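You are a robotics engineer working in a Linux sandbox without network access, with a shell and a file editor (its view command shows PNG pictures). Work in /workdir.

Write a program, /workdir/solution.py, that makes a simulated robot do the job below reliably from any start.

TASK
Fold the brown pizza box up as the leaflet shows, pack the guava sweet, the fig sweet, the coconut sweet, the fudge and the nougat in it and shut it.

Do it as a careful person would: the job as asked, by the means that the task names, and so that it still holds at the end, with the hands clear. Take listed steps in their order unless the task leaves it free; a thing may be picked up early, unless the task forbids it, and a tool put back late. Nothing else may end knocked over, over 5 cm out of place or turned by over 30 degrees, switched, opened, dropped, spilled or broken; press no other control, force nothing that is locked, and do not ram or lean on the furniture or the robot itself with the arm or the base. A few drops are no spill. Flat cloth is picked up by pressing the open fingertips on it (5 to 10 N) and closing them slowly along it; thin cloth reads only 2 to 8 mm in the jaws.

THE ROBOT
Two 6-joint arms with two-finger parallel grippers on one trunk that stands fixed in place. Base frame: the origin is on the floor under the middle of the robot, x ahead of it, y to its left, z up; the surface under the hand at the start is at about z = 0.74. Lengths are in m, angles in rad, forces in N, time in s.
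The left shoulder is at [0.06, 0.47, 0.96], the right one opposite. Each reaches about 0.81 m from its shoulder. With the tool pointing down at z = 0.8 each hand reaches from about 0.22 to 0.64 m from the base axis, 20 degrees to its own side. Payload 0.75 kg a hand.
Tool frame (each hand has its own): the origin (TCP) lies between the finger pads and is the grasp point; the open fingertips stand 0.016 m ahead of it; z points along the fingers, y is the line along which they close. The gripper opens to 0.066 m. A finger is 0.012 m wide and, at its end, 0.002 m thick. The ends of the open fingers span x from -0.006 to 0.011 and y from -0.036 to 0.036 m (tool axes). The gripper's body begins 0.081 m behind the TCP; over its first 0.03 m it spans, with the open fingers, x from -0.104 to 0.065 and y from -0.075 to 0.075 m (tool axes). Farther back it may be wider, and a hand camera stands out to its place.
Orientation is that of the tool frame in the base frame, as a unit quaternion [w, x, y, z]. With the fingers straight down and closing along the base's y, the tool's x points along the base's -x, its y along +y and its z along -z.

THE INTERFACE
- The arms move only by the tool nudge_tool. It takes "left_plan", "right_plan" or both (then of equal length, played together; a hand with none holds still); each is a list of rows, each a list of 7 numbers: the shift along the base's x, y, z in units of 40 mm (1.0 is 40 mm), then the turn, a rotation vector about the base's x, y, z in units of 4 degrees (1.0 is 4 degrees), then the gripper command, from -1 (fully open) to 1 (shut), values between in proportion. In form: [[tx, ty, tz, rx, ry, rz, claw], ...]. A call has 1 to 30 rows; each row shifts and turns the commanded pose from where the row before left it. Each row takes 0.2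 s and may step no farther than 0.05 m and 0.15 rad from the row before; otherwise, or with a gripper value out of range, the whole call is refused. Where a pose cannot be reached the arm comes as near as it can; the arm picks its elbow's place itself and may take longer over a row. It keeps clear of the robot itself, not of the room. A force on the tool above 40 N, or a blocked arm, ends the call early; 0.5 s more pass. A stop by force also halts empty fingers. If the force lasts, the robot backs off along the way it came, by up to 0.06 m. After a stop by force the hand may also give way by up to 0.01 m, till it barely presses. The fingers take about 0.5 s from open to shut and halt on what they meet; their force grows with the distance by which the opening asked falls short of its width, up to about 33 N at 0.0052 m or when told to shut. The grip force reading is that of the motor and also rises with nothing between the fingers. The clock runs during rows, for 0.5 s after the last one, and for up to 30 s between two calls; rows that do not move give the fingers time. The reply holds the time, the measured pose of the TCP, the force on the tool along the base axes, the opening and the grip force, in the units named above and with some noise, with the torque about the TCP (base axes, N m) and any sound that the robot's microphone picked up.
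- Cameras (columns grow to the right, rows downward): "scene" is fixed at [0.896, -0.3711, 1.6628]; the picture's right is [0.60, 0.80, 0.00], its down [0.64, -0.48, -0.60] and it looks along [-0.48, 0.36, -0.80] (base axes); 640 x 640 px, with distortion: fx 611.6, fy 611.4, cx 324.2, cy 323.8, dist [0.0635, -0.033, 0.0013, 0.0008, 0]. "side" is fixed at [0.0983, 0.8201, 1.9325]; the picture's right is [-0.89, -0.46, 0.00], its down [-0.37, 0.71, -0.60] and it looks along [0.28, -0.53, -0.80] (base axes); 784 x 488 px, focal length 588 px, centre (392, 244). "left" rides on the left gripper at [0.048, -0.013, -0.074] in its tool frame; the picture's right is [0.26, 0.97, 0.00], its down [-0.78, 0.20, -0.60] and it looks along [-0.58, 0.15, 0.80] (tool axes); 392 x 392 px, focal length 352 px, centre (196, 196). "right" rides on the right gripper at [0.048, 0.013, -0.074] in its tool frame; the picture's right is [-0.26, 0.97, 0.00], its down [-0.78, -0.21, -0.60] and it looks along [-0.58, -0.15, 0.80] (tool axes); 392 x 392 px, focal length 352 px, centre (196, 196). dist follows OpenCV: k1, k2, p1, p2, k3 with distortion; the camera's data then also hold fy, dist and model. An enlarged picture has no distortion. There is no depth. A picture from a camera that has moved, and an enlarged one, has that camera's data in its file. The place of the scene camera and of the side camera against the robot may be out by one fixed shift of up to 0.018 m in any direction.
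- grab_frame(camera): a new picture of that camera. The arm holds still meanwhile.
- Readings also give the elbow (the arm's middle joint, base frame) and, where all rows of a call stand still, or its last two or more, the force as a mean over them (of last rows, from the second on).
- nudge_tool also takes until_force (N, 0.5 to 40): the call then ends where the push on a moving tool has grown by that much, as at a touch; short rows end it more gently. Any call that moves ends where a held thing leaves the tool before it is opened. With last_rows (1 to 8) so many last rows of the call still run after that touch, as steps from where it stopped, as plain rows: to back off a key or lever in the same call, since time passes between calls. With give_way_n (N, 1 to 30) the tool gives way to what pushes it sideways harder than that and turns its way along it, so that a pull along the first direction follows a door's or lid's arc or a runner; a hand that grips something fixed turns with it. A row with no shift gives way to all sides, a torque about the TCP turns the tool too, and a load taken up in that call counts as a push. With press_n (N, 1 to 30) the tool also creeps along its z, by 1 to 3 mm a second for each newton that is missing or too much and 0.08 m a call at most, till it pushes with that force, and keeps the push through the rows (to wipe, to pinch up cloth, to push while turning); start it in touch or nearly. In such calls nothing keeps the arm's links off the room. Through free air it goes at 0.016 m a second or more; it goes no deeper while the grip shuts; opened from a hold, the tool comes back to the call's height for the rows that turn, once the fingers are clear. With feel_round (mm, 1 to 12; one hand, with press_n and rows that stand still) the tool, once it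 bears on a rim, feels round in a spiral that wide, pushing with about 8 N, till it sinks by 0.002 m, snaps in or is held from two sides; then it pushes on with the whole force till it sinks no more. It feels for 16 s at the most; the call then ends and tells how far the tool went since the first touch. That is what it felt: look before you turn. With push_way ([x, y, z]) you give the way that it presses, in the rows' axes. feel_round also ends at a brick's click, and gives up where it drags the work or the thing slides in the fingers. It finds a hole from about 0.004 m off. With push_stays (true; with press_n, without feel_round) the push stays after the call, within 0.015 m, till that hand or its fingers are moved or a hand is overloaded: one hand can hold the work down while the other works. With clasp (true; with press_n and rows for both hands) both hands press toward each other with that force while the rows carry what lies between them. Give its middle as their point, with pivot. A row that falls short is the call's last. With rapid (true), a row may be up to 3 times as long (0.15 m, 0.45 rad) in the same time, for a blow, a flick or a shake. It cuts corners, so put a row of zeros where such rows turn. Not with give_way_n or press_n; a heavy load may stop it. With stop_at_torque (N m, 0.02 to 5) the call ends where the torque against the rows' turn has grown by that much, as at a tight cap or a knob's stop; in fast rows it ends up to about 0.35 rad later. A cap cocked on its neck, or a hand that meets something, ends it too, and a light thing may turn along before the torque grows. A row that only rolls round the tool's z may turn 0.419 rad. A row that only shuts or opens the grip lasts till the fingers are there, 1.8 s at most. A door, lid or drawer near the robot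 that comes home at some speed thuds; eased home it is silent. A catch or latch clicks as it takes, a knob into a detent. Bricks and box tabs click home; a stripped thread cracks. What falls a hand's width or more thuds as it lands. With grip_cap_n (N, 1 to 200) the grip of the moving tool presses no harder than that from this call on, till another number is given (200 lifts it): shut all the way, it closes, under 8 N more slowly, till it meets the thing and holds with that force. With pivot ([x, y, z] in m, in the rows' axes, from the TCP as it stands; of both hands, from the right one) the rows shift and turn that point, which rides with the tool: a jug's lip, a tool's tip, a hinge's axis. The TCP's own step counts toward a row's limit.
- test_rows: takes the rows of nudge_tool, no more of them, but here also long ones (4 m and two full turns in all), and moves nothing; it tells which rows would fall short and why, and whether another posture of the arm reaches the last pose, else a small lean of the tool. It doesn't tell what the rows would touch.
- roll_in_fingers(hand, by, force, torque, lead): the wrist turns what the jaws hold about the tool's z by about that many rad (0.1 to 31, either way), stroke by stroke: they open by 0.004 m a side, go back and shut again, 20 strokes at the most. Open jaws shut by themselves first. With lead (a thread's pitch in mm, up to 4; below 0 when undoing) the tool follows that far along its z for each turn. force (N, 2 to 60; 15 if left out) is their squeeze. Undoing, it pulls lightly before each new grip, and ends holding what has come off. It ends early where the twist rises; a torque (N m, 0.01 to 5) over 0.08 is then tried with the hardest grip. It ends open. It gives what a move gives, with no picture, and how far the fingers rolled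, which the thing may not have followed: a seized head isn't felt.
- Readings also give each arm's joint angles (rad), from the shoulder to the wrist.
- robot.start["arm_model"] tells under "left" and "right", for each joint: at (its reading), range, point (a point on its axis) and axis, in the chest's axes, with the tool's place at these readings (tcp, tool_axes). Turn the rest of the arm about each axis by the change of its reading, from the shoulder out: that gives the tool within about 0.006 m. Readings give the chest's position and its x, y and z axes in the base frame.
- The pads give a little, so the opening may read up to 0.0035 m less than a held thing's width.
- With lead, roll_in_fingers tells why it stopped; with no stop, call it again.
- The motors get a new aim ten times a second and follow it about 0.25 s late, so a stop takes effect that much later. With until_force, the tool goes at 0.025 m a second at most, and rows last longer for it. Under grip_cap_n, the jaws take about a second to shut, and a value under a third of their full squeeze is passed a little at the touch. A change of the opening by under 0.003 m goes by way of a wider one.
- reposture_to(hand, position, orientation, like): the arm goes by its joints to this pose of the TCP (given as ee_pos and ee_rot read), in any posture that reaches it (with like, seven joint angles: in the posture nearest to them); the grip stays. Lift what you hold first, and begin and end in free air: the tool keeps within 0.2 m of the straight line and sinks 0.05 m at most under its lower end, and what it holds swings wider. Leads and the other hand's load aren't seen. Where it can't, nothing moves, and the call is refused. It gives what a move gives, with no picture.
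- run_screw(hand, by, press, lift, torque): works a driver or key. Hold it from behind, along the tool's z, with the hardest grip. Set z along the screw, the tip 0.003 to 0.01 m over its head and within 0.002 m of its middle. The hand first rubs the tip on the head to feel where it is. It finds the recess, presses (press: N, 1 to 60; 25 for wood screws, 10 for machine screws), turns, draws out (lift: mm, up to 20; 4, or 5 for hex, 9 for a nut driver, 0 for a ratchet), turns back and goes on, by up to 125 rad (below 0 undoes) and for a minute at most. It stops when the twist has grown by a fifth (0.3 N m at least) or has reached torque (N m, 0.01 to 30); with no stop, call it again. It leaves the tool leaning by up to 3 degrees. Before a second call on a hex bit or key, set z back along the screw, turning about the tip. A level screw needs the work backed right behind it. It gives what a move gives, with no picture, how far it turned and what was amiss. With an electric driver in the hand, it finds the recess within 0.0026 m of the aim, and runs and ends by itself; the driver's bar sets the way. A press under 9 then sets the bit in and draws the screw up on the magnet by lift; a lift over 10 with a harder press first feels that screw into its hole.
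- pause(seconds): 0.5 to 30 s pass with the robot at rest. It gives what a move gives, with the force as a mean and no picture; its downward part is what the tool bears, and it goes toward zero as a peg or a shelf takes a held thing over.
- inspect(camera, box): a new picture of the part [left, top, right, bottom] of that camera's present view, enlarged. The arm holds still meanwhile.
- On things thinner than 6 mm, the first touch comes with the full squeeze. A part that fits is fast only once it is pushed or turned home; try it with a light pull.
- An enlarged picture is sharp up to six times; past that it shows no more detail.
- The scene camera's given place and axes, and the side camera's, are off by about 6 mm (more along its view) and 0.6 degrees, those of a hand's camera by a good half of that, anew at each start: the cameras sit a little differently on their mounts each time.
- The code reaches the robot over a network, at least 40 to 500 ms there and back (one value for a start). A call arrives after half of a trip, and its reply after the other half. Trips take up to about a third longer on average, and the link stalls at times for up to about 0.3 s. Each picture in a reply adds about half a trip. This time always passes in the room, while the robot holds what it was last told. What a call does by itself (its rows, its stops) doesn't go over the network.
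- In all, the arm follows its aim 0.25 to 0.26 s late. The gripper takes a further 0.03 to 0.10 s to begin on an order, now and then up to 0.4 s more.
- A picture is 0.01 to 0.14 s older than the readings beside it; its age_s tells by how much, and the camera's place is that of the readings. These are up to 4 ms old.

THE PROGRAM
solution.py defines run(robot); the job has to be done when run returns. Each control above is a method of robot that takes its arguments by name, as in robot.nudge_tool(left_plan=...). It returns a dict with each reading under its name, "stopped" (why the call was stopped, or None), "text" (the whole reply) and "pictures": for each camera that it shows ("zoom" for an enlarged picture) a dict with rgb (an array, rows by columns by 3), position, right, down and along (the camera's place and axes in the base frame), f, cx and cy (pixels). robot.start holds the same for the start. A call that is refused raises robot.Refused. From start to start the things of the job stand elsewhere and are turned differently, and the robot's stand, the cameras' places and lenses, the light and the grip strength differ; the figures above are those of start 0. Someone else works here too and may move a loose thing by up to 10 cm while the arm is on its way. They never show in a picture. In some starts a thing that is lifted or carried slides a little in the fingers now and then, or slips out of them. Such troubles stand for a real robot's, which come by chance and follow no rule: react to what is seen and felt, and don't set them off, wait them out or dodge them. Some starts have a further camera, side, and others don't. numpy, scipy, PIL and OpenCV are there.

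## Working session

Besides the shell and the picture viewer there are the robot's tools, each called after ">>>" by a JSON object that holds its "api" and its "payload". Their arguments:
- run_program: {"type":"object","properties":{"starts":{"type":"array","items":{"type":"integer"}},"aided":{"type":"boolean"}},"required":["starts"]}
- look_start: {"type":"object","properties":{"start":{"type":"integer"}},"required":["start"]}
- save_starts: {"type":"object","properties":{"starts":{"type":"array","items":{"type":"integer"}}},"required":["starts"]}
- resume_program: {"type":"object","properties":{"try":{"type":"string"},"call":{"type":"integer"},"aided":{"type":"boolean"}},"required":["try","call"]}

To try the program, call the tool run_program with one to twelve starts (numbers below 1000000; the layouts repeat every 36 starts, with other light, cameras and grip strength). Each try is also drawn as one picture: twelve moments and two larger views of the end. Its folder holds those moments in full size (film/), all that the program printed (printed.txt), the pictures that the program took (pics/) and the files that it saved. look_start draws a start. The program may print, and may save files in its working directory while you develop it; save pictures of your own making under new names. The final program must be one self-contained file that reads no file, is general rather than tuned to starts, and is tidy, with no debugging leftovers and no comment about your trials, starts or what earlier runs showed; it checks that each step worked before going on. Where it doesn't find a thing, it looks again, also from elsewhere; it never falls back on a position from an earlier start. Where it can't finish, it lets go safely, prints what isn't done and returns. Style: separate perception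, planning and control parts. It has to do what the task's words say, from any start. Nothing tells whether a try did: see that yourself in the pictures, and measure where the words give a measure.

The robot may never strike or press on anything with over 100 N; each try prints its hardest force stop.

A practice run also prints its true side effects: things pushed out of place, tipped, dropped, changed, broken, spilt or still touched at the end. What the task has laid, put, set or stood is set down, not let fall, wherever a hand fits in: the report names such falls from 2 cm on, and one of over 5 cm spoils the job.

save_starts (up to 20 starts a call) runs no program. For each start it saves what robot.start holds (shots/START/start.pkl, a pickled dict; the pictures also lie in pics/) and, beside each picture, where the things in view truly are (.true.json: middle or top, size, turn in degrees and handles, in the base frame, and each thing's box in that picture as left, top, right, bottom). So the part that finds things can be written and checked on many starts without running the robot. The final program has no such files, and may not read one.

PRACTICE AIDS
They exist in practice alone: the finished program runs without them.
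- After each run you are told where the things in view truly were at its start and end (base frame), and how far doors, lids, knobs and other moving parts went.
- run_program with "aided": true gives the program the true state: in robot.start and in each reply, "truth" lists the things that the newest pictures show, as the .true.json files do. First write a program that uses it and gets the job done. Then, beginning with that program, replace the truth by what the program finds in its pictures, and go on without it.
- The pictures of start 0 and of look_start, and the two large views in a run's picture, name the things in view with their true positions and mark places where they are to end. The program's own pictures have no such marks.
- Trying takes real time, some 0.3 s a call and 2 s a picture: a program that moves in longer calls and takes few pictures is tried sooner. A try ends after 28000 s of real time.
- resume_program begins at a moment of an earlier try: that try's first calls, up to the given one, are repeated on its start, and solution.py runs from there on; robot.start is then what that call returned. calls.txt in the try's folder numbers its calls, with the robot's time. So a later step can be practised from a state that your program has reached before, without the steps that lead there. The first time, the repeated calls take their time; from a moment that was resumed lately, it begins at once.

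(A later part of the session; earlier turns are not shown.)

View /workdir/runs/063_start183/film.png

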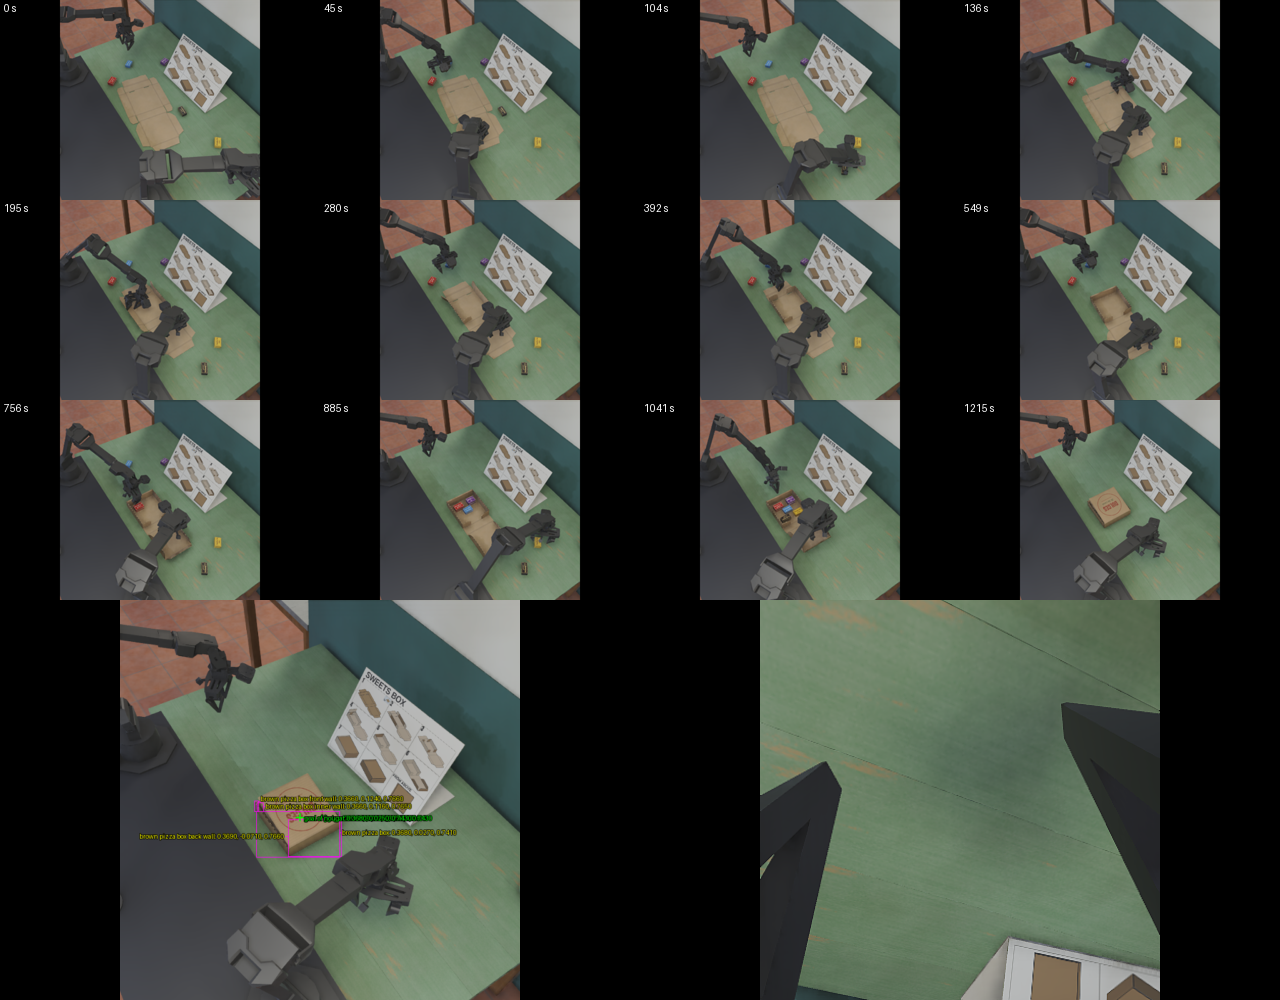

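View /workdir/runs/063_start194/film.png

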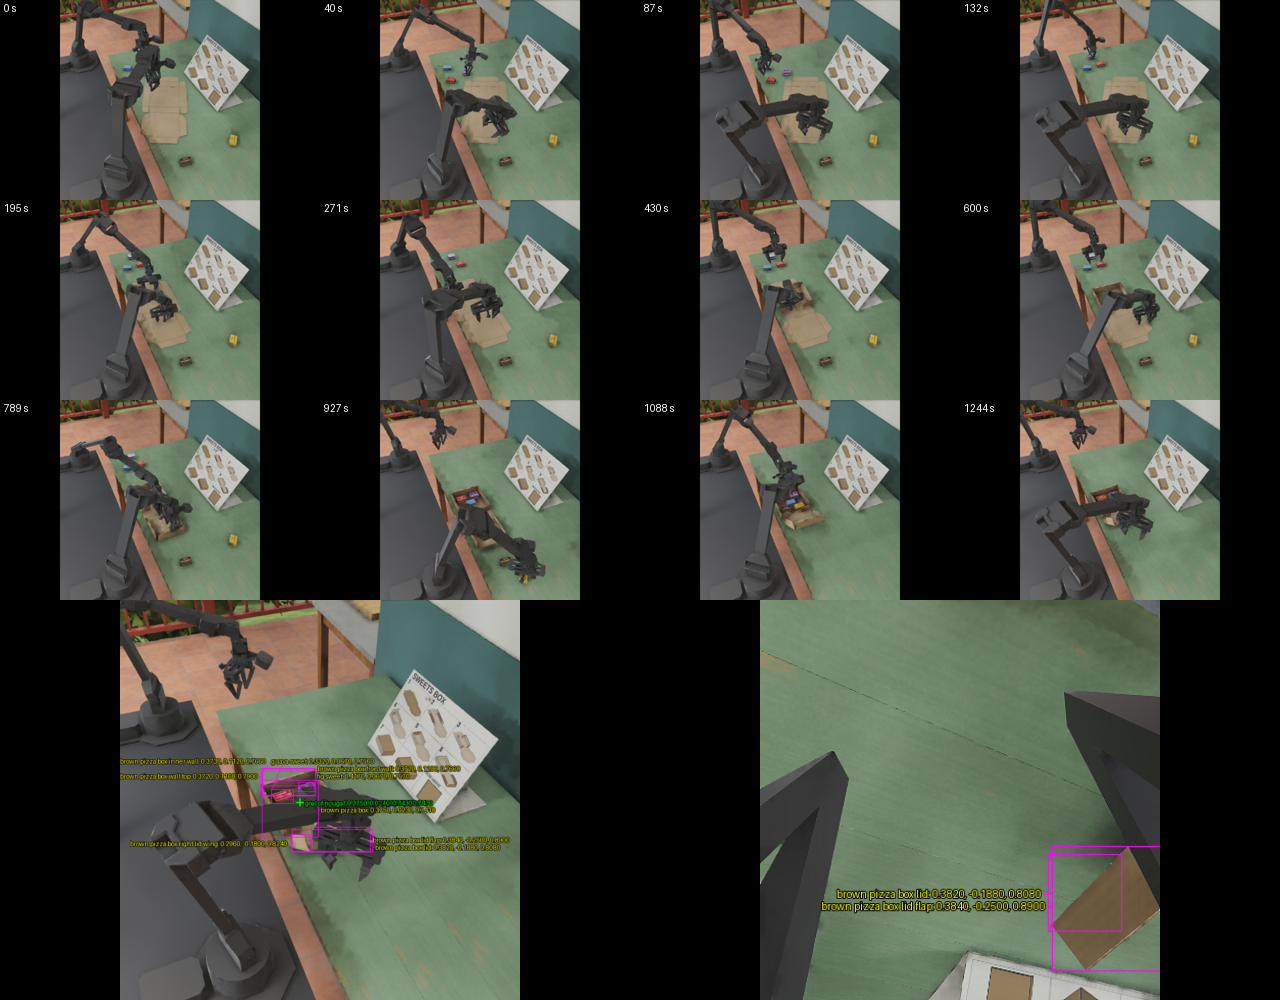

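```bash
cd /workdir; for s in 183 187 193 194 196 197 180; do echo == $s; cat runs/063_start$s/printed.txt; tail -3 runs/063_start$s/calls.txt; ls runs/063_start$s/pics/*.png | tail -24 | xargs -n1 basename | tr '\n' ' '; echo; done; sed -n '/^class ShutLid/,/^class /p' src/d_steps.py; sed -n '/def perform/,/def lift_lid/p' src/f_job.py | head -80; diff /tmp/solution_056.py /tmp/solution_063.py
```

```text
== 183
Stopped: the lid did not stay in place
Not done: shut the box
542 1205.1 s grab_frame
543 1205.3 s grab_frame
544 1214.7 s nudge_tool
495_right.png 499_right.png 506_left.png 513_right.png 516_left.png 517_right.png 521_right.png 528_left.png 529_right.png 531_left.png 532_right.png 544_left.png 545_right.png 556_left.png 565_left.png 566_right.png 573_left.png 574_right.png 582_left.png 583_right.png 590_left.png 591_right.png 596_left.png 597_right.png 
== 187
Stopped: the lid did not stay in place
Not done: shut the box
577 1288.7 s grab_frame
578 1289.0 s grab_frame
579 1294.6 s nudge_tool
541_right.png 544_right.png 550_left.png 556_right.png 558_left.png 559_right.png 562_right.png 570_left.png 571_right.png 580_left.png 581_right.png 590_left.png 598_left.png 599_right.png 605_left.png 606_right.png 608_left.png 609_right.png 616_left.png 617_right.png 624_left.png 625_right.png 633_left.png 634_right.png 
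== 193
Stopped: the lid did not stay in place
Not done: shut the box
505 1065.8 s grab_frame
506 1065.9 s grab_frame
507 1071.1 s nudge_tool
452_right.png 459_left.png 466_right.png 468_right.png 474_left.png 481_right.png 484_left.png 485_right.png 487_right.png 494_left.png 495_right.png 503_left.png 504_right.png 513_left.png 523_left.png 524_right.png 531_left.png 532_right.png 539_left.png 540_right.png 548_left.png 549_right.png 556_left.png 557_right.png 
== 194
Stopped: the lid did not stay in place
Not done: shut the box
500 1237.8 s grab_frame
501 1238.3 s grab_frame
502 1244.2 s nudge_tool
456_right.png 458_right.png 463_left.png 468_right.png 472_right.png 478_left.png 484_right.png 486_left.png 487_right.png 489_right.png 497_left.png 498_right.png 507_left.png 508_right.png 517_left.png 518_right.png 526_left.png 527_right.png 537_left.png 538_right.png 547_left.png 548_right.png 557_left.png 558_right.png 
== 196
Stopped: the lid did not stay in place
Not done: shut the box
655 1335.0 s grab_frame
656 1335.1 s grab_frame
657 1340.5 s nudge_tool
598_left.png 601_right.png 607_left.png 614_right.png 618_right.png 624_left.png 632_right.png 634_left.png 635_right.png 638_right.png 645_left.png 646_right.png 657_left.png 658_right.png 667_left.png 668_right.png 677_left.png 678_right.png 687_left.png 688_right.png 698_left.png 699_right.png 710_left.png 711_right.png 
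== 197
491 1098.7 s grab_frame
492 1098.9 s grab_frame
493 1104.5 s nudge_tool
428_right.png 434_left.png 436_left.png 443_right.png 449_left.png 451_right.png 457_left.png 464_right.png 467_right.png 475_left.png 480_right.png 482_left.png 483_right.png 486_right.png 494_left.png 495_right.png 505_left.png 506_right.png 517_left.png 524_left.png 525_right.png 536_left.png 543_left.png 544_right.png 
== 180
488 1009.3 s grab_frame
489 1009.3 s grab_frame
490 1014.9 s nudge_tool
412_right.png 419_left.png 424_left.png 431_right.png 438_left.png 441_right.png 449_left.png 456_right.png 460_right.png 467_left.png 475_right.png 477_left.png 478_right.png 482_right.png 489_left.png 490_right.png 501_left.png 502_right.png 511_left.png 520_left.png 521_right.png 531_left.png 538_left.png 539_right.png 
class ShutLid(Step):
    """The back wall and the lid are swung over, with the wings and the flap inside."""

    name, watch, height, AJAR = 'lid', 150, 240, 156

    def __init__(self, box):
        self.holder, self.hand = hands_for(box)

    def done(self, box):
        return lid_angle(box) > 176

    def choices(self):
        return [[lid_state(back, lid) for back in range(0, 91, 5) for lid in range(0, 106, 5) if abs(back - lid) < 45]]

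    def ajar_choices(self):
        return [[lid_state(back, total - back) for back in (84, 90) for total in range(144, 167, 2)], angles_of('lid flap', 50, 80, 5)]

    def poses(self, box):
        work = lid_lift_path(box, self.hand, [0, 70]) + lid_swing_path(box, self.hand, [15, 90, self.AJAR])
        return [(self.hand, pose) for pose in work] + [(self.holder, lid_press_pose(lid_at(box, 180), self.holder))]


def leaflet(box):
    """The folding steps in the leaflet's order."""
    sides = sorted(SIDES, key=lambda side: -box.way(SIDES[side], 0, 0)[0])
    return ([FoldFlap(box, side + ' side') for side in sides]
            + [TuckEar(box, side, end) for end in ('back', 'front') for side in sides]
            + [TrueWall(box, side) for side in sides] + [RollFront(box)]
            + [FoldFlap(box, name) for name in (sides[0] + ' lid wing', sides[1] + ' lid wing', 'lid flap')])


def block(low, high):
    """Points on the faces of a block given in mm."""
    grid = np.stack(np.meshgrid(*(between(a, b, 16) for a, b in zip(low, high)), indexing='ij'), -1).reshape(-1, 3)
    return grid[(np.isclose(grid, low) | np.isclose(grid, high)).any(1)] * MM


HAND_BODY = np.concatenate([block((-30, -75, -100), (30, 75, -81)), block((-104, -21, -135), (-30, 21, -85)),
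                            block((43, -25, -93), (65, 25, -71)), block((-30, -30, -220), (30, 30, -100))]) - TIP
PLATFORM = 0.18, 0.833
REACH = 0.592


def hand_points(pose):
    return pose.tip + np.concatenate([HAND_BODY, finger_outline(pose.gap, (-1, 1))[::6]]) @ pose.axes.T


class Room:
    def perform(self, steps):
        """Repeats the first of these steps until the pictures show it done."""
        step = steps[0]
        work = {FoldFlap: self.fold_flap, TuckEar: self.tuck_ear, TrueWall: self.true_wall, RollFront: self.fold_front,
                ShutLid: self.shut_lid}[type(step)]
        margin = 0.0
        for _ in range(7):
            if step.done(self.box):
                return
            for earlier in step.to_check_again(self.box):
                self.overview(earlier, earlier.choices())
                self.perform([earlier] + steps)
            if not self.attempt(lambda: (self.make_ready(steps, margin), work(step))):
                margin += 0.004
            self.overview(step, step.choices())
        if not step.done(self.box):
            raise Unfinished(f'the {step.name} did not stay in place')

    def attempt(self, work):
        """Does some work; after a setback, frees the hands and tells so."""
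        try:
            work()
            return True
        except Setback:
            self.hands.regain(0.04)
            return False

    # looking

    def views_from(self, poses, height):
        """A picture of each of these hands from its pose."""
        for _ in range(3):
            goals = {self.arms[hand]: self.arms[hand].nearest(pose) for hand, pose in poses.items()}
            if self.attempt(lambda: self.hands.go(goals, height, grip_cap_n=FULL_GRIP)):
                break
        return [self.hands.view(self.arms[hand]) for hand in poses]

    def scan(self, aside=0.0):
        poses = zip(*(scan_poses(hand, aside) for hand in self.arms))
        return [view for pair in poses for view in self.views_from(dict(zip(self.arms, pair)), 0.2)]

    def survey(self):
        """Finds the blank, calibrates the arms on it, and then finds the sweets and the free table."""
        fixed = [Picture(data) for name, data in self.robot.start['pictures'].items() if name not in self.arms]
        for target, heading in (((0.38, 0), 90), ((0.44, 0), 60), ((0.33, 0), 75)):
            views = self.views_from({hand: looking_at(hand, np.r_[target, TABLE], 0.24, heading) for hand in self.arms}, 0.2)
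            box = calibrate(views, find_box(views + fixed, Box(0.4, 0, TABLE, 0), np.arange(0, 360, 4) * DEG), (50, 35, 24))
            for pair in zip(*(survey_poses(box, hand) for hand in self.arms)):
                views += self.views_from(dict(zip(self.arms, pair)), 0)
            self.box = calibrate(views, box, (60, 45, 30, 20, 13, 8, 5, 3, 3))
            for arm in self.arms.values():
                arm.goal = arm.pose()
            if share(views, self.box) > 0.6:
                break
            fixed = [Picture(self.robot.grab_frame(camera='scene')['pictures']['scene'])]
        else:
            raise Unfinished('the flat box was not found')
        scanned = self.scan()
        for name in SWEETS:
            sweet = find_sweet(scanned + views[:2], name, self.box) or find_sweet(views + fixed, name, self.box)
            if sweet:
                self.sweets[name] = sweet
            else:
                self.attempt(lambda: self.search(name))
        self.room = Room(Ground(scanned + views + fixed, self.box, self.sweets.values()),
                         {hand: arm.kinematics for hand, arm in self.arms.items()})

    def measured(self, views, choices=()):
        """The box as these pictures show it, searched for more widely if they do not bear out its last place."""
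        box = measure(views, self.box, choices)
        if share(views, box) < 0.55:
            box = max(box, measure(views, self.box, choices, wide=True), key=lambda each: support(views, each))
        return box

    def overview(self, step, choices=()):
        """Both hands look at the box from above its ends, and from higher up if it is not where it should be."""
        views = []
        for higher, lean in ((0, 5), (60, 0), (30, -8)):
            poses = {hand: watching(self.box, hand, 0, y, step.height + higher, lean)
                     for hand, y in zip(hands_for(self.box), (-60, step.watch))}
251a252,255
> def lid_angle(box):
>     return (box['back wall'] + box['lid']) / DEG
> 
> 
341c345,347
<     """The cut edges and the outer folds of a box that a picture should show, and where it does show them."""
---
>     """The cut edges and the outer folds of a box that a picture should show, and where it does show them.
> 
>     With the lid up, few of them run across the box, so the bright rim of the front wall counts too."""
354a361,362
>         rim = (owner == NAMES.index('wall top')) & ~cut & (lid_angle(box) > 45)
>         points[rim] += SHEET.outward[keep][rim] * CARD / 4
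361c369
<         seen = (np.where(cut, nearest > 1 - 0.001 / distance, np.isinf(nearest) & (facing < 0)) & (np.abs(facing) > 0.12)
---
>         seen = (np.where(cut | rim, nearest > 1 - 0.001 / distance, np.isinf(nearest) & (facing < 0)) & (np.abs(facing) > 0.12)
363c371
<         either = (np.isfinite(nearest) & ((outward * to_eye).sum(1) < 0.1 * distance))[seen]
---
>         either = (np.isfinite(nearest) & ~rim & ((outward * to_eye).sum(1) < 0.1 * distance))[seen]
909,912d916
< def lid_angle(box):
<     return (box['back wall'] + box['lid']) / DEG
< 
< 
1287c1291
<         return [[lid_state(back, total - back) for back in (78, 84, 90) for total in range(144, 167, 2)], angles_of('lid flap', -5, 70, 5)]
---
>         return [[lid_state(back, total - back) for back in (84, 90) for total in range(144, 167, 2)], angles_of('lid flap', 50, 80, 5)]
2061,2066c2065,2066
<     def tuck_flap(self, step):
<         """The rear hand holds the lid ajar and backs the box, while the front hand pushes the flap in."""
<         rear, front, hands = self.arms[step.hand], self.arms[step.holder], self.hands
<         way_in = self.hold_ajar(step)
<         hands.move(front, front.goal.backed(0.06), flap_lookout(self.box, front.name))
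<         self.box = measure([hands.view(front)], self.box, step.ajar_choices())
---
>     def push_flap_in(self, front, rear):
>         """The front hand pushes the flap in and the lid down, while the rear hand backs the box."""
2068,2069c2068,2069
<         hands.move(front, tuck[0].backed(0.015))
<         hands.settle(front)
---
>         self.hands.move(front, tuck[0].backed(0.015))
>         self.hands.settle(front)
2073,2074c2073,2086
<         hands.play({front: tuck, rear: backs}, wait=8)
<         hands.move(front, tuck[-1].raised(0.002), tuck[-1].backed(0.13), step=0.02, wait=0)
---
>         self.hands.play({front: tuck, rear: backs}, wait=8)
>         self.hands.move(front, tuck[-1].raised(0.002), tuck[-1].backed(0.13), step=0.02, wait=0)
> 
>     def tuck_flap(self, step):
>         """The rear hand holds the lid ajar, and the front hand tucks the flap in once it has seen just where that is."""
>         rear, front, hands = self.arms[step.hand], self.arms[step.holder], self.hands
>         upright, way_in = self.box, self.hold_ajar(step)
>         hands.move(front, front.goal.backed(0.06), flap_lookout(self.box, front.name))
>         views = [hands.view(front)]
>         self.box = measure(views, self.box, step.ajar_choices())
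>         if share(views, self.box) > 0.3:
>             self.push_flap_in(front, rear)
>         else:
>             self.box = upright
```

```bash
cd /workdir; P=runs/063_start183/pics; python3 tile.py v/a.png 4 392 $P/531_left.png $P/532_right.png $P/544_left.png $P/545_right.png $P/556_left.png $P/565_left.png $P/566_right.png $P/573_left.png $P/574_right.png $P/582_left.png $P/596_left.png $P/597_right.png; P=runs/063_start194/pics; python3 tile.py v/b.png 4 392 $P/486_left.png $P/487_right.png $P/497_left.png $P/498_right.png $P/507_left.png $P/508_right.png $P/517_left.png $P/518_right.png $P/527_right.png $P/538_right.png $P/557_left.png $P/558_right.png; tail -62 runs/063_start194/calls.txt | tr '\n' ';'; echo; tail -70 runs/063_start183/calls.txt | tr '\n' ';'; cat /tmp/replay.py; cat /tmp/r149d.py; sed -n '/^def lid_state/,/^class/p' src/b_box.py src/d_plan.py src/d_steps.py | head -40; grep -n -A8 "^def lid_at" src/*.py
```

```text
441 1025.8 s nudge_tool;442 1030.6 s nudge_tool;443 1031.0 s grab_frame;444 1031.5 s grab_frame;445 1039.0 s nudge_tool;446 1040.7 s nudge_tool;447 1042.7 s nudge_tool;448 1046.8 s nudge_tool;449 1048.4 s nudge_tool;450 1055.3 s nudge_tool;451 1060.0 s nudge_tool;452 1065.4 s nudge_tool;453 1065.8 s grab_frame;454 1066.3 s grab_frame;455 1073.8 s nudge_tool;456 1075.8 s nudge_tool;457 1079.7 s nudge_tool;458 1081.3 s nudge_tool;459 1088.2 s nudge_tool;460 1092.3 s nudge_tool;461 1097.8 s nudge_tool;462 1098.1 s grab_frame;463 1098.7 s grab_frame;464 1110.1 s nudge_tool;465 1112.1 s nudge_tool;466 1116.2 s nudge_tool;467 1117.8 s nudge_tool;468 1124.7 s nudge_tool;469 1128.6 s nudge_tool;470 1134.1 s nudge_tool;471 1134.4 s grab_frame;472 1134.9 s grab_frame;473 1142.3 s nudge_tool;474 1143.9 s nudge_tool;475 1145.6 s nudge_tool;476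 1147.6 s nudge_tool;477 1151.5 s nudge_tool;478 1158.4 s nudge_tool;479 1162.5 s nudge_tool;480 1167.9 s nudge_tool;481 1168.3 s grab_frame;482 1168.8 s grab_frame;483 1176.2 s nudge_tool;484 1177.8 s nudge_tool;485 1179.4 s nudge_tool;486 1181.5 s nudge_tool;487 1185.5 s nudge_tool;488 1192.3 s nudge_tool;489 1196.2 s nudge_tool;490 1201.6 s nudge_tool;491 1202.0 s grab_frame;492 1202.5 s grab_frame;493 1213.5 s nudge_tool;494 1215.2 s nudge_tool;495 1217.2 s nudge_tool;496 1221.1 s nudge_tool;497 1228.0 s nudge_tool;498 1232.0 s nudge_tool;499 1237.5 s nudge_tool;500 1237.8 s grab_frame;501 1238.3 s grab_frame;502 1244.2 s nudge_tool;
475 1010.3 s nudge_tool;476 1014.8 s nudge_tool;477 1015.0 s grab_frame;478 1015.2 s grab_frame;479 1023.8 s nudge_tool;480 1023.9 s grab_frame;481 1024.2 s grab_frame;482 1041.0 s nudge_tool;483 1042.4 s nudge_tool;484 1044.0 s nudge_tool;485 1045.9 s nudge_tool;486 1050.0 s nudge_tool;487 1051.4 s nudge_tool;488 1052.9 s nudge_tool;489 1059.6 s nudge_tool;490 1064.1 s nudge_tool;491 1069.4 s nudge_tool;492 1069.5 s grab_frame;493 1069.8 s grab_frame;494 1076.8 s nudge_tool;495 1078.3 s nudge_tool;496 1079.8 s nudge_tool;497 1081.8 s nudge_tool;498 1087.5 s nudge_tool;499 1089.0 s nudge_tool;500 1095.9 s nudge_tool;501 1097.6 s nudge_tool;502 1100.5 s nudge_tool;503 1100.6 s grab_frame;504 1103.0 s nudge_tool;505 1104.5 s nudge_tool;506 1106.0 s nudge_tool;507 1112.8 s nudge_tool;508 1117.8 s nudge_tool;509 1120.3 s nudge_tool;510 1124.4 s nudge_tool;511 1129.7 s nudge_tool;512 1129.9 s grab_frame;513 1130.3 s grab_frame;514 1137.2 s nudge_tool;515 1140.0 s nudge_tool;516 1142.1 s nudge_tool;517 1143.0 s reposture_to;518 1143.9 s reposture_to;519 1148.8 s nudge_tool;520 1149.0 s grab_frame;521 1149.2 s grab_frame;522 1156.0 s nudge_tool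;523 1158.8 s nudge_tool;524 1160.9 s nudge_tool;525 1161.8 s reposture_to;526 1162.7 s reposture_to;527 1167.6 s nudge_tool;528 1167.7 s grab_frame;529 1168.0 s grab_frame;530 1174.7 s nudge_tool;531 1177.5 s nudge_tool;532 1179.6 s nudge_tool;533 1180.4 s reposture_to;534 1181.3 s reposture_to;535 1186.2 s nudge_tool;536 1186.4 s grab_frame;537 1186.6 s grab_frame;538 1193.4 s nudge_tool;539 1198.1 s nudge_tool;540 1200.0 s nudge_tool;541 1204.9 s nudge_tool;542 1205.1 s grab_frame;543 1205.3 s grab_frame;544 1214.7 s nudge_tool;"""rebuilds hand views of an unaided run from its saved pictures"""
exec(open('/workdir/vis.py').read())
import json
from PIL import Image
class Replay:
    def __init__(s,run):
        s.run=run; k=int(run.split('start')[1]); f=f'/workdir/shots/{k}/start.pkl'
        s.start=pickle.load(open(f if os.path.exists(f) else f'/workdir/shots/{k%36}/start.pkl','rb'))
        s.arms={h:Arm(h,s.start) for h in('left','right')}; s.mount={}
        for h,a in s.arms.items():
            p,R=a.kinematics.pose(a.q); c=Picture(s.start['pictures'][h]); s.mount[h]=((c.position-p)@R,R.T@c.axes)
        s.names=sorted(os.path.basename(f)[:-4] for f in glob.glob(f'/workdir/runs/{run}/pics/*.png') if not os.path.basename(f).startswith('000'))
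    def data(s,name):
        d=json.load(open(f'/workdir/runs/{s.run}/pics/{name}.json')); d['rgb']=np.array(Image.open(f'/workdir/runs/{s.run}/pics/{name}.png').convert('RGB')); return d
    def view(s,name,opening=0.066):
        d=s.data(name); h=name.split('_')[1]; a=s.arms[h]
        axes=Rotation.from_matrix(np.stack([d['right'],d['down'],d['along']],1)).as_matrix(); R=axes@s.mount[h][1].T; p=np.array(d['position'])-R@s.mount[h][0]
        v=HandView(d,a.calibration,a.kinematics.reach(p,R)[0],opening); v.name=name; v.hand=h; return v
    def survey(s):
        s.fixed=[Picture(s.data('000_'+n)) for n in('scene','side') if os.path.exists(f'/workdir/runs/{s.run}/pics/000_{n}.png')]
        views=[s.view(n) for n in s.names[:2]]
        box=calibrate(views,find_box(views+s.fixed,Box(0.4,0,TABLE,0),np.arange(0,360,4)*DEG),(50,35,24))
        views+=[s.view(n) for n in s.names[2:18]]
        s.box=calibrate(views,box,(60,45,30,20,13,8,5,3,3)); s.views=views; s.scanned=[s.view(n) for n in s.names[18:26]]
        return s
exec(open('/tmp/replay.py').read())
R=Replay('056_start149'); C=pickle.load(open('/tmp/cal149.pkl','rb'))
for h,a in R.arms.items(): a.calibration.values=C['cal'][h]
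box=Box(0,0,0,0).changed(C['box']).changed(dict(x=0.405,y=0.041,yaw=180*DEG))
box=box.changed({n:90*DEG for n in FRONT+('left side','right side','left front ear','right front ear')}).changed({n:86*DEG for n in('left back ear','right back ear')})
def show(tag,b,vs,names=('back wall','lid','lid flap')): print(tag,'%.1f %.1f %.1f'%(b['x']*1000,b['y']*1000,b['yaw']/DEG),{n:round(b[n]/DEG) for n in names},'sh %.2f'%share(vs,b),flush=True)
def measured(vs,box,ch):
    b=measure(vs,box,ch)
    if share(vs,b)<0.55: b=max(b,measure(vs,box,ch,wide=True),key=lambda e:support(vs,e))
    return b
vs=[R.view('298_left'),R.view('299_right')]; box=measured(vs,box,RollFront(box).choices()); show('front',box,vs,FRONT); ims=[draw(v,box) for v in vs]
box=box.changed({'left lid wing':101*DEG,'right lid wing':101*DEG,'lid flap':58*DEG,'x':0.372,'y':0.018})
vs=[R.view('520_left'),R.view('521_right')]; box=measured(vs,box,[]); show('packed',box,vs); ims+=[draw(v,box) for v in vs]
st=ShutLid(box)
vs=[R.view('532_left'),R.view('533_right')]; box=measured(vs,lid_at(box,18),st.choices()); show('lifted',box,vs); ims+=[draw(v,box) for v in vs]
box=box.changed(lid_state(50,28)); pickle.dump(dict(C,box=box.values),open('/tmp/st149_before.pkl','wb'))
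for names in (['544_left','545_right'],['556_left'],['565_left','566_right'],['577_left'],['585_left','586_right'],['597_left'],['606_left','607_right','609_left','610_right'],['621_left'],['628_left','629_right'],['645_left'],['654_left','655_right']):
    vs=[R.view(n) for n in names]
    if len(vs)>1: box=b=measured(vs,box,st.choices())
    else: b=measure(vs,lid_at(box,156),st.ajar_choices()); box=lid_at(b,180)
    show(names[0],b,vs); ims+=[draw(v,b) for v in vs]
sheet(ims[6:],6,326)
def lid_state(back, lid):
    """The creases of the back wall, the lid and its flap, which stands square once it is inside the box."""
    return {'back wall': back * DEG, 'lid': lid * DEG, 'lid flap': (90 if back + lid > 172 else FLAP_REST) * DEG}


def lid_at(box, degrees):
    """The box with its back wall and lid raised by these degrees in all, shared as their creases give."""
    back = np.interp(degrees, [0, 20, 130, 150, 180], [0, 18, 76, 88, 90])
    return box.changed(lid_state(back, degrees - back))


def lid_lift_path(box, hand, angles):
    """The fingers hold the lid's flap and raise the lid by it; the flap gives where the wrist can follow no farther."""
    path = []
    for degrees in angles:
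        lean = np.clip(90 - degrees - FLAP_REST, -48, 32)
        state = lid_at(box, degrees).changed({'lid flap': (90 - degrees - lean) * DEG})
        tip = state.place([NAMES.index('lid flap')], np.array([[0, 348, 0]]) * MM)[0]
        path.append(Pose(tip, leaning(box, hand, (0, lean), (0, 1)), 0.0))
    return path


def lid_swing_path(box, hand, angles):
    """The shut fingers push the lid up and over from behind; they rub towards its end, which draws the back wall upright."""
    return [against(lid_at(box, degrees), 'lid', (0, np.interp(degrees, [20, 45, 150], [316, 298, 308])),
                    leaning(box, hand, (0, np.interp(degrees, [15, 40], [38, 45])), (1, 0)), force=1.0) for degrees in angles]


def backing(box, hand):
    """The shut fingers against the outside of the front wall, which keep the box from sliding."""
    return against(box, 'front wall', (0, -126), leaning(box, hand, (0, -40), (0, 1)))


def fork_pose(box, hand, degrees):
    """The inner finger bears on the lid near its crease, and the outer one comes to stand behind the back wall."""
    state = lid_at(box, degrees)
    spots = np.array([(0, 136.5, -1.5), (0, 205, -1.5)]) * MM
    wall, lid = box.local(state.place([NAMES.index('back wall'), NAMES.index('lid')], spots))
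    axes = leaning(box, hand, (0, min(np.arctan2(lid[2] - wall[2], wall[1] - lid[1]) / DEG, 52)), (0, 1))
    return against(state, 'lid', (0, 205), axes, OPEN, (finger_on(axes, box.way(0, -1, 0)),), np.interp(degrees, [90, 150], [0, 2.5]))
src/d_plan.py:200:def lid_at(box, degrees):
src/d_plan.py-201-    """The box with its back wall and lid raised by these degrees in all, shared as their creases give."""
src/d_plan.py-202-    back = np.interp(degrees, [0, 20, 130, 150, 180], [0, 18, 76, 88, 90])
src/d_plan.py-203-    return box.changed(lid_state(back, degrees - back))
src/d_plan.py-204-
src/d_plan.py-205-
src/d_plan.py-206-def lid_lift_path(box, hand, angles):
src/d_plan.py-207-    """The fingers hold the lid's flap and raise the lid by it; the flap gives where the wrist can follow no farther."""
src/d_plan.py-208-    path = []
```

View /workdir/v/a.png

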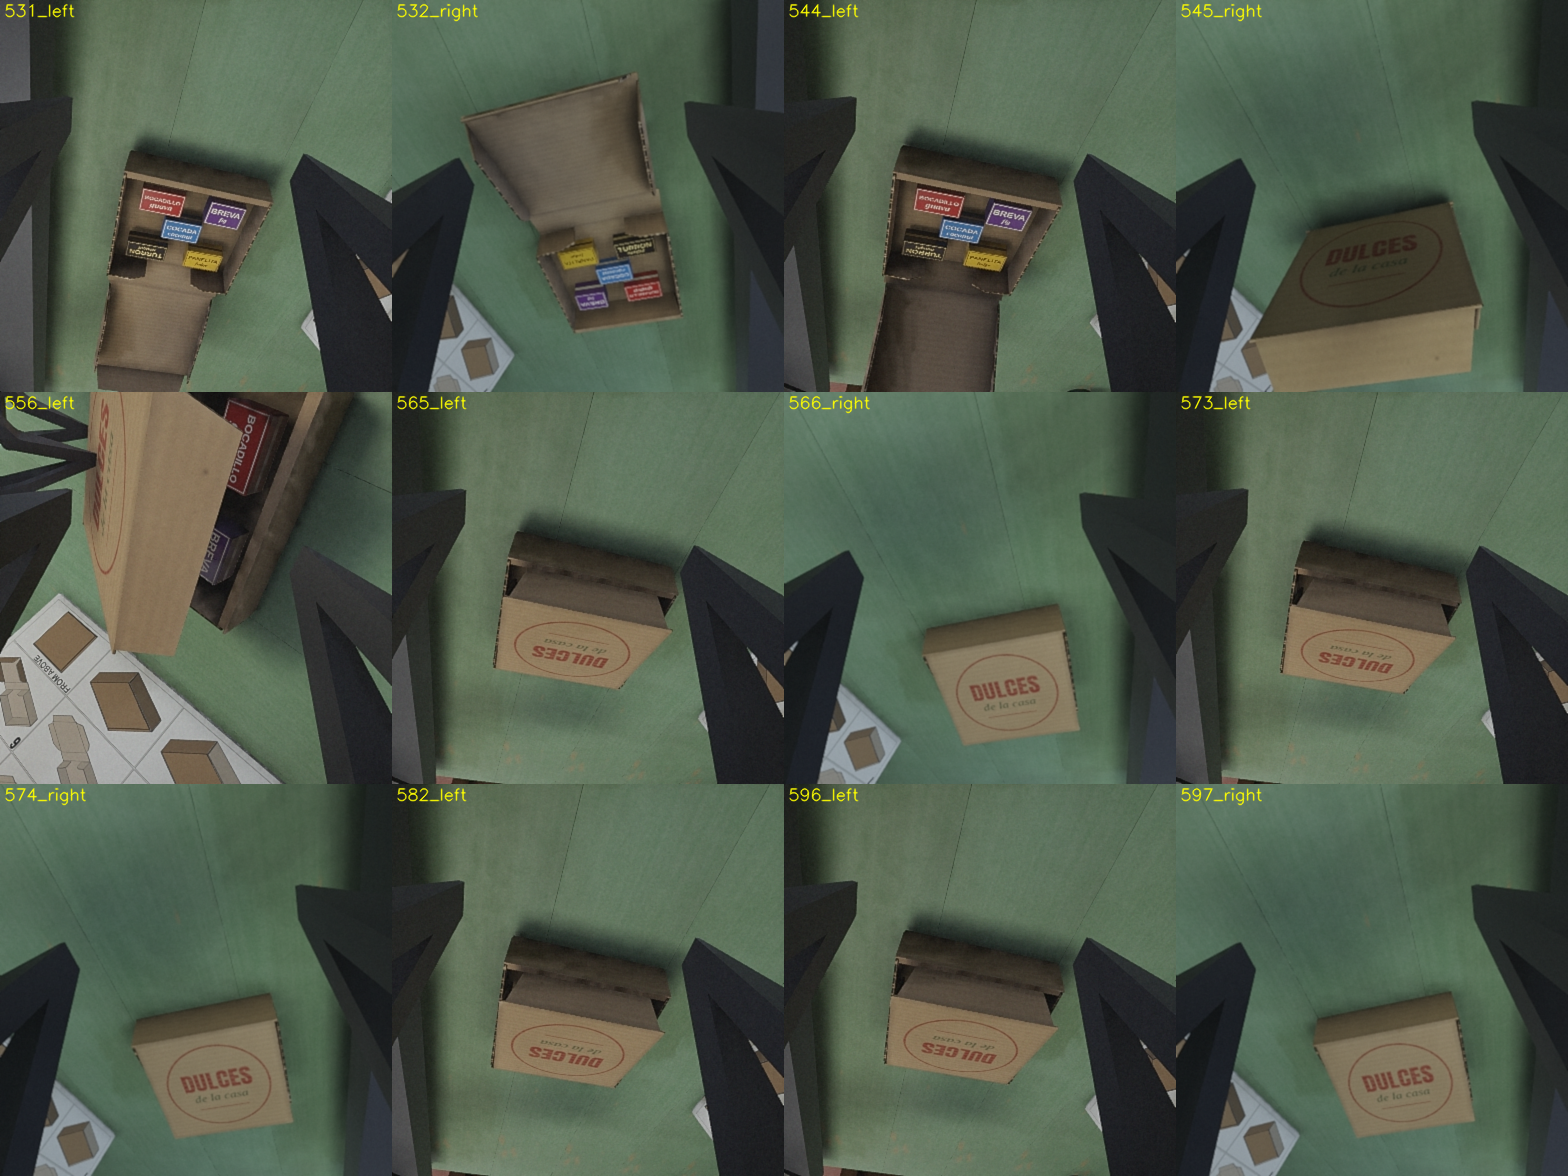

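View /workdir/v/b.png

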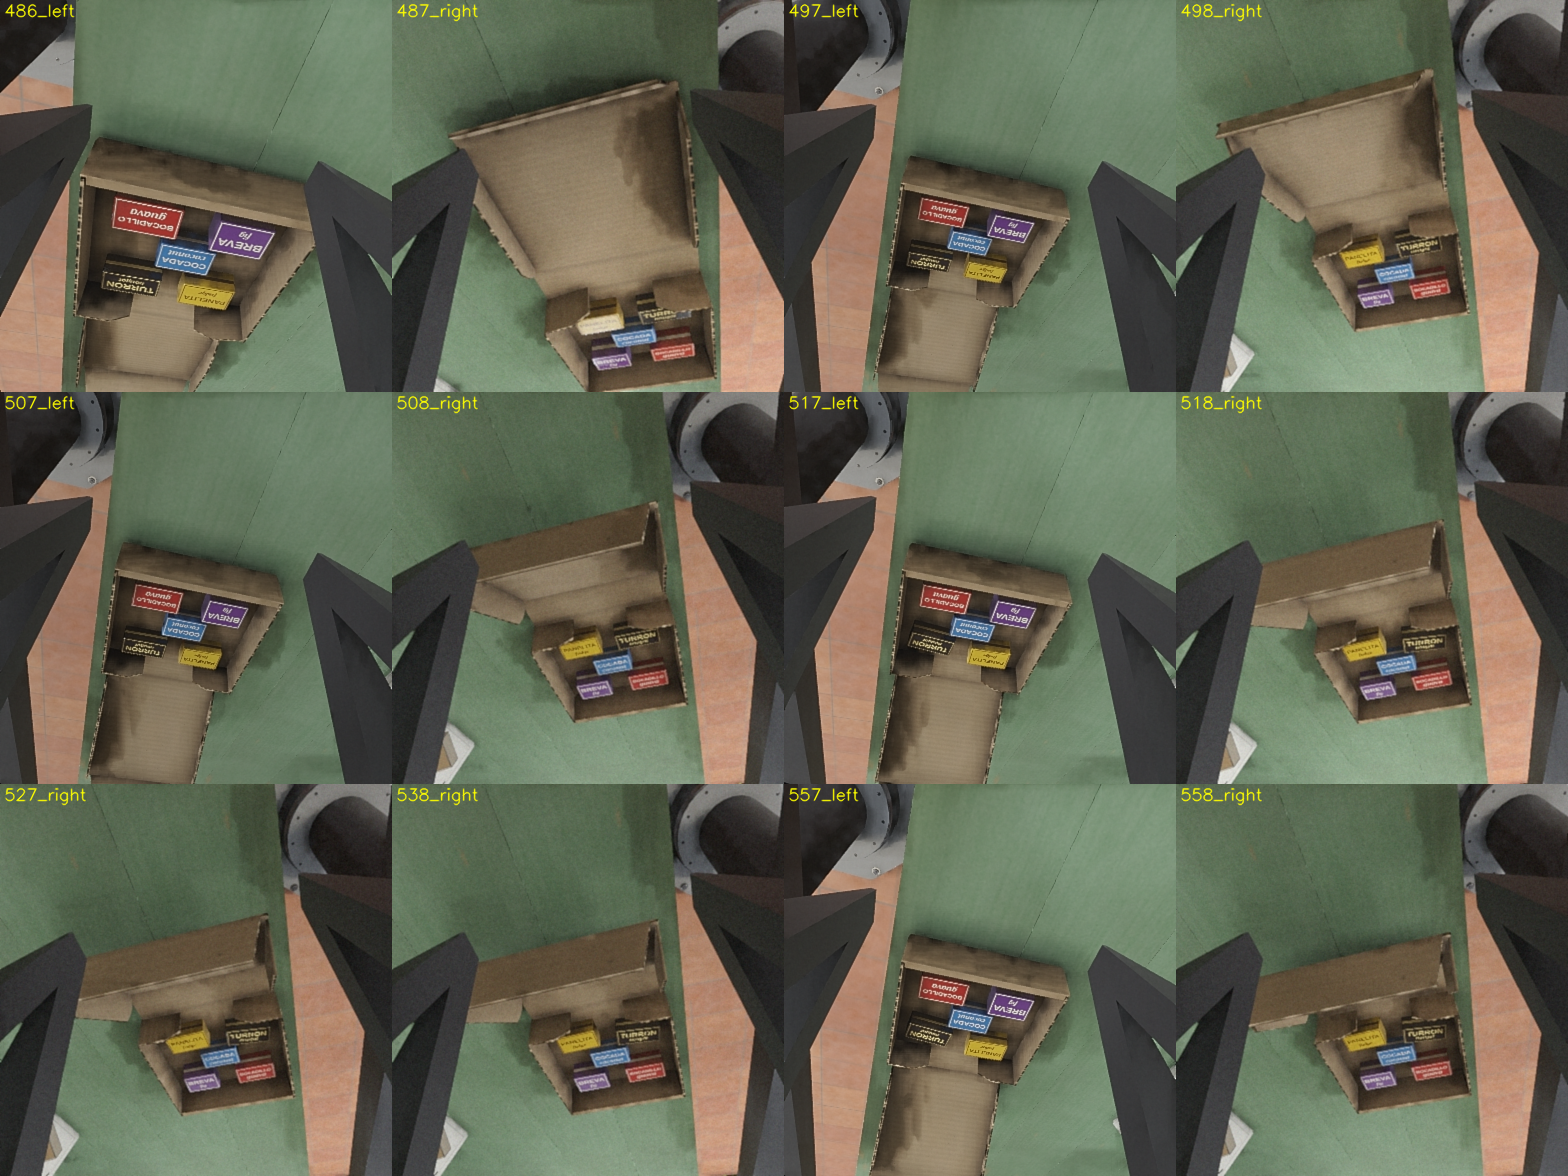

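>>> {"api": "save_starts", "payload": {"starts": [183,187,193,194,196,197,180,181]}}

```text
shots/183: start.pkl, pics/000_scene.true.json, pics/000_right.true.json, pics/000_left.true.json, pics/000_side.true.json
shots/187: start.pkl, pics/000_scene.true.json, pics/000_right.true.json, pics/000_left.true.json, pics/000_side.true.json
shots/193: start.pkl, pics/000_scene.true.json, pics/000_right.true.json, pics/000_left.true.json, pics/000_side.true.json
shots/194: start.pkl, pics/000_scene.true.json, pics/000_right.true.json, pics/000_left.true.json, pics/000_side.true.json
shots/196: start.pkl, pics/000_scene.true.json, pics/000_right.true.json, pics/000_left.true.json, pics/000_side.true.json
shots/197: start.pkl, pics/000_scene.true.json, pics/000_right.true.json, pics/000_left.true.json, pics/000_side.true.json
shots/180: start.pkl, pics/000_scene.true.json, pics/000_right.true.json, pics/000_left.true.json, pics/000_side.true.json
shots/181: start.pkl, pics/000_scene.true.json, pics/000_right.true.json, pics/000_left.true.json, pics/000_side.true.json
```

```bash
cd /workdir; cat exp/rb.py exp/e31.py exp/e32.py; sed -n '/^def against/,/^def /p' src/d_plan.py; grep -n "lid\|wall" src/b_box.py | head -30; grep -n -A6 "^def set_after\|^def moment" src/*.py; sed -n '/^def find_sweet/,/^class /p' src/c_vision.py; cat src/g_main.py; sed -n '/def persist/,/    def /p' src/e_control.py
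```

```text
def rebuild(robot,k,path):
    global JOB
    st=pickle.load(open(path,'rb')); start=pickle.load(open('/workdir/shots/%d/start.pkl'%k,'rb'))
    robot.cams={n:{a:b for a,b in v.items() if a!='rgb'} for n,v in start['pictures'].items()}
    robot.start=start; JOB=j=Job(robot); r=robot.pause(seconds=0.5)
    j.box=Box(0,0,0,0).changed(st['box'])
    for h,a in j.arms.items():
        a.calibration.values=st['cal'][h]; a.read(r); a.restart(a.q-a.SAG*a.kinematics.weight_torques(a.q),OPEN)
    j.hands.regain(0.002); j.folded=True
    return j
ALL=('back wall','lid','lid flap','left lid wing','right lid wing','left side','right side','left back ear','right back ear','front wall','wall top','inner wall')
def state(tag):
    T=SPY.truth['box']; b=JOB.box; d=b.local(np.array(T['centre']))[:2].round(1); R=turn(UP*b['yaw']); f,r=(JOB.arms[h] for h in hands_for(b))
    log('   ',SPY.n,tag,angs(*ALL),'d',d,'%.1f'%((T['yaw']-b['yaw']/DEG+180)%360-180),T.get('tilt') or '','front',*[t[1:] for t in tips(f)],'off',((f.pose().tip-f.goal.tip)@R*1000).round(1),'F',(f.force@R).round(),'rear',*[t[1:] for t in tips(r)],(r.force@R).round())
CH=0
Hands.send=_send; Hands.play=_play
GAUGE=np.array([0.001,-0.0036])
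def brief():
    return angs('back wall','lid','lid flap')
def trial(j,step,make,dy,dz,dl,bw=90):
    rear,front,hands=j.arms[step.hand],j.arms[step.holder],j.hands
    T=SPY.truth['box']; x,y=np.array(T['centre'][:2])+GAUGE; true=ang('back wall')+ang('lid'); was=brief()
    b=j.box.changed(dict(x=x,y=y+dy*MM,z=j.box['z']+dz*MM)).changed(lid_state(bw,true+dl-bw))
    tuck=make(b,front.name)[:-7]
    hands.move(front,tuck[0].backed(0.015)); hands.settle(front)
    tuck,forwards=through(front.goal,tuck[:1],0.006)+tuck,b.way(0,-1,0)
    rest=rear.goal.but(push=REAR)
    backs=[rest.but(push=rest.push+forwards*max(-pose.push@forwards,0)) for pose in tuck]
    hands.play({front:tuck,rear:backs},wait=0)
    T2=SPY.truth['box']; res=brief(); t=tips(front)
    hands.move(front,tuck[-1].raised(0.002),tuck[-1].raised(0.05).backed(0.06),tuck[-1].backed(0.13).raised(0.03),step=0.02,wait=0)
    log('TRIAL',SPY.n,make.__name__,'dy',dy,'dz',dz,'dl',dl,'bw',bw,'from',was,'->',res,'moved',(np.array(T2['centre'])-T['centre'])[:2]*1000,*[q[1:] for q in t],'after',brief(),SPY.truth['box']['centre'])
    return ang('back wall')+ang('lid')<163
@guarded
def main(robot):
    global REAR
    j=rebuild(robot,149,'/workdir/exp/st149.pkl'); step=ShutLid(j.box)
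    SPY.zoom(j.box.point(0,20,50),0.25); j.box=j.box.changed(dict(y=0.0155))
    j.hold_ajar(step); front=j.arms[step.holder]; REAR=j.arms[step.hand].goal.push
    j.hands.move(front,front.goal.backed(0.06),flap_lookout(j.box,front.name))
    for args in TRIALS:
        if not trial(j,step,*args): log('stuck'); break
old=_tuck_path
TRIALS=[(old,0,0,-3),(old,0,0,-6),(old,4,0,0),(old,0,4,0),(old,4,3,-2),(old,0,0,3),(old,0,8,0),(old,0,0,-9),(old,8,0,0)]
Hands.send=_send; Hands.play=_play
COUNT=[0,0]
_share=share
def share(views,box,panels=None):
    import sys
    s=_share(views,box,panels)
    if sys._getframe(1).f_code.co_name=='tuck_flap':
        COUNT[0]+=1; log('   ajar share %.2f'%s)
        if COUNT[0]==1: return 0.0
    return s
_tp=tuck_path
def tuck_path(box,hand):
    COUNT[1]+=1
    if COUNT[1]==1: box=box.changed({'lid':box['lid']+8*DEG,'y':box['y']-0.005})
    return _tp(box,hand)
@guarded
def main(robot):
    global OFFSET
    OFFSET=np.array([0.001,-0.0036])
    j=rebuild(robot,149,'/workdir/exp/st149_before.pkl'); step=ShutLid(j.box)
    SPY.zoom(j.box.point(0,20,50),0.25); j.overview(step,step.choices())
    try: j.perform([step])
    except Unfinished as e: log(e)
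    j.clear_hands()
def against(box, name, spot, axes, gap=0.0, fingers=(-1, 1), force=0.0):
    """The pose in which fingers bear on a panel's outer face, with their tip at a spot of it (mm on the flat blank)."""
    index = NAMES.index(name)
    R, t = (part[index] for part in box.frames())
    finger = np.mean(fingers) * gap / 2
    tip = R @ (np.array([*spot, 0]) * MM) + t - axes[:, 1] * finger
    points = (tip + finger_outline(gap, fingers) @ axes.T - t) @ R
    over = SHEET.panel_at(points[:, :2]) == index
    depth = max(points[over, 2].max(initial=0.0), 0.0) + CARD / 2
    return Pose(tip - R[:, 2] * depth, axes, gap, R[:, 2] * force, finger)


YIELD, SET = 13.0, 0.6


def set_after(degrees):
16:    The origin is the middle of the floor, y points to the lid."""
19:        'front wall': ('floor', (0, -96.5), (0, -1), mirrored([(91.5, -96.5), (93, -98), (93, -144.5)])),
20:        'wall top': ('front wall', (0, -144.5), (0, -1), mirrored([(89.5, -144.5), (89.1, -151.5)])),
21:        'inner wall': ('wall top', (0, -151.5), (0, -1), mirrored(
23:        'back wall': ('floor', (0, 96.5), (0, 1), mirrored([(91.5, 96.5), (91.5, 144.5)])),
24:        'lid': ('back wall', (0, 144.5), (0, 1), mirrored([(87.5, 144.5), (87.5, 327.5)])),
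25:        'lid flap': ('lid', (0, 327.5), (0, 1), mirrored([(81, 327.5), (70, 367)])),
30:        wall = name + ' side'
31:        panels[wall] = ('floor', (s * 91.5, 0), (s, 0), on_side([(91.5, -93), (139.5, -93), (139.5, 93), (91.5, 93)]))
32:        panels[name + ' front ear'] = (wall, (s * 116, -93), (0, -1), on_side(
34:        panels[name + ' back ear'] = (wall, (s * 116, 93), (0, 1), on_side(
36:        panels[name + ' lid wing'] = ('lid', (s * 87.5, 240), (s, 0), on_side(
142:def lid_angle(box):
143:    return (box['back wall'] + box['lid']) / DEG
src/d_plan.py:93:def set_after(degrees):
src/d_plan.py-94-    """The angle that a crease keeps after it was bent this far."""
src/d_plan.py-95-    return SET * max(degrees - YIELD, 0)
src/d_plan.py-96-
src/d_plan.py-97-
src/d_plan.py:98:def moment(length, degrees, rest):
src/d_plan.py-99-    """What a crease of this length (mm) pushes back with, in N m, when it is bent from the angle it rests at."""
src/d_plan.py-100-    return 2.1e-5 * length * max(degrees - max(rest, set_after(degrees)), 0)
src/d_plan.py-101-
src/d_plan.py-102-
src/d_plan.py-103-class Flap:
src/d_plan.py-104-    """A panel that is bent up from the table, and the place along its crease where a finger meets it (all in mm)."""
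def find_sweet(pictures, name, box, near=None):
    """A sweet as these pictures show it, or None. With `near`, only the table within 0.16 m of that place is searched."""
    images = [SweetImage(picture, name, box) for picture in pictures]
    own, ground, shown = np.sum([[PLAN.of(image.picture, mask & ~image.picture.fingers, TABLE + 0.018)[0]
                                  for mask in (image.own, image.ground, True)] for image in images], 0)
    own, ground = own / (shown + 0.5), ground / (shown + 0.5)
    evidence = (cv2.blur(own, (8, 8)) - cv2.blur(own, (25, 25))) * np.minimum(3 * cv2.blur(ground, (25, 25)), 1)
    evidence *= PLAN.within_reach & (near is None or np.linalg.norm(PLAN.xy - near[:2], axis=2) < 0.16)
    size, fits = np.array(SWEETS[name][0]) * MM, []
    for _ in range(6 if near is None else 3):
        cell = np.unravel_index(evidence.argmax(), PLAN.SHAPE)
        if evidence[cell] < 0.05:
            break
        foot = np.r_[PLAN.xy[cell], TABLE]
        foot[2] += CARD * (SHEET.panel_at(box.local(foot)[:2] * MM) == 0)
        showing = [image for image in images if image.picture.inside(image.picture.pixels(foot), -20)]
        for order, doubt in (((0, 1, 2), 0), ((0, 2, 1), 0.06), ((1, 2, 0), 0.08)):
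            sweet, quality = fit_sweet(showing, Sweet(name, foot, 0, size[list(order)]))
            fits.append((quality - doubt, sweet))
            if quality > 0.85:
                return sweet
        evidence *= np.linalg.norm(PLAN.xy - foot[:2], axis=2) > 0.05
    quality, sweet = max(fits, key=lambda fit: fit[0], default=(-1, None))
    return sweet if quality > (0.52 if near is None else 0.45) else None


class Ground:


def run(robot):
    job = Job(robot)
    try:
        job.run()
    except (Unfinished, Setback, robot.Refused) as reason:
        print('Stopped:', reason)
    job.clear_hands()
    for part in job.left_to_do():
        print('Not done:', part)
    def persist(self, arm, path, **options):
        """Runs a path, and goes on from where it stopped if card shifts between the jaws."""
        paths = {arm: path}
        for _ in range(4):
            try:
                return self.play(paths, wait=0, **options)
            except Slip as slip:
                arm.aim, done = arm.q.copy(), int(re.search(r'row (\d+)', str(slip)).group(1))
                path = path[min(done, len(path) - 1):]
                paths = {**{other: [] for other in self.arms.values()}, arm: path}

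    def move(self, arm, *poses, step=0.025, **options):
```

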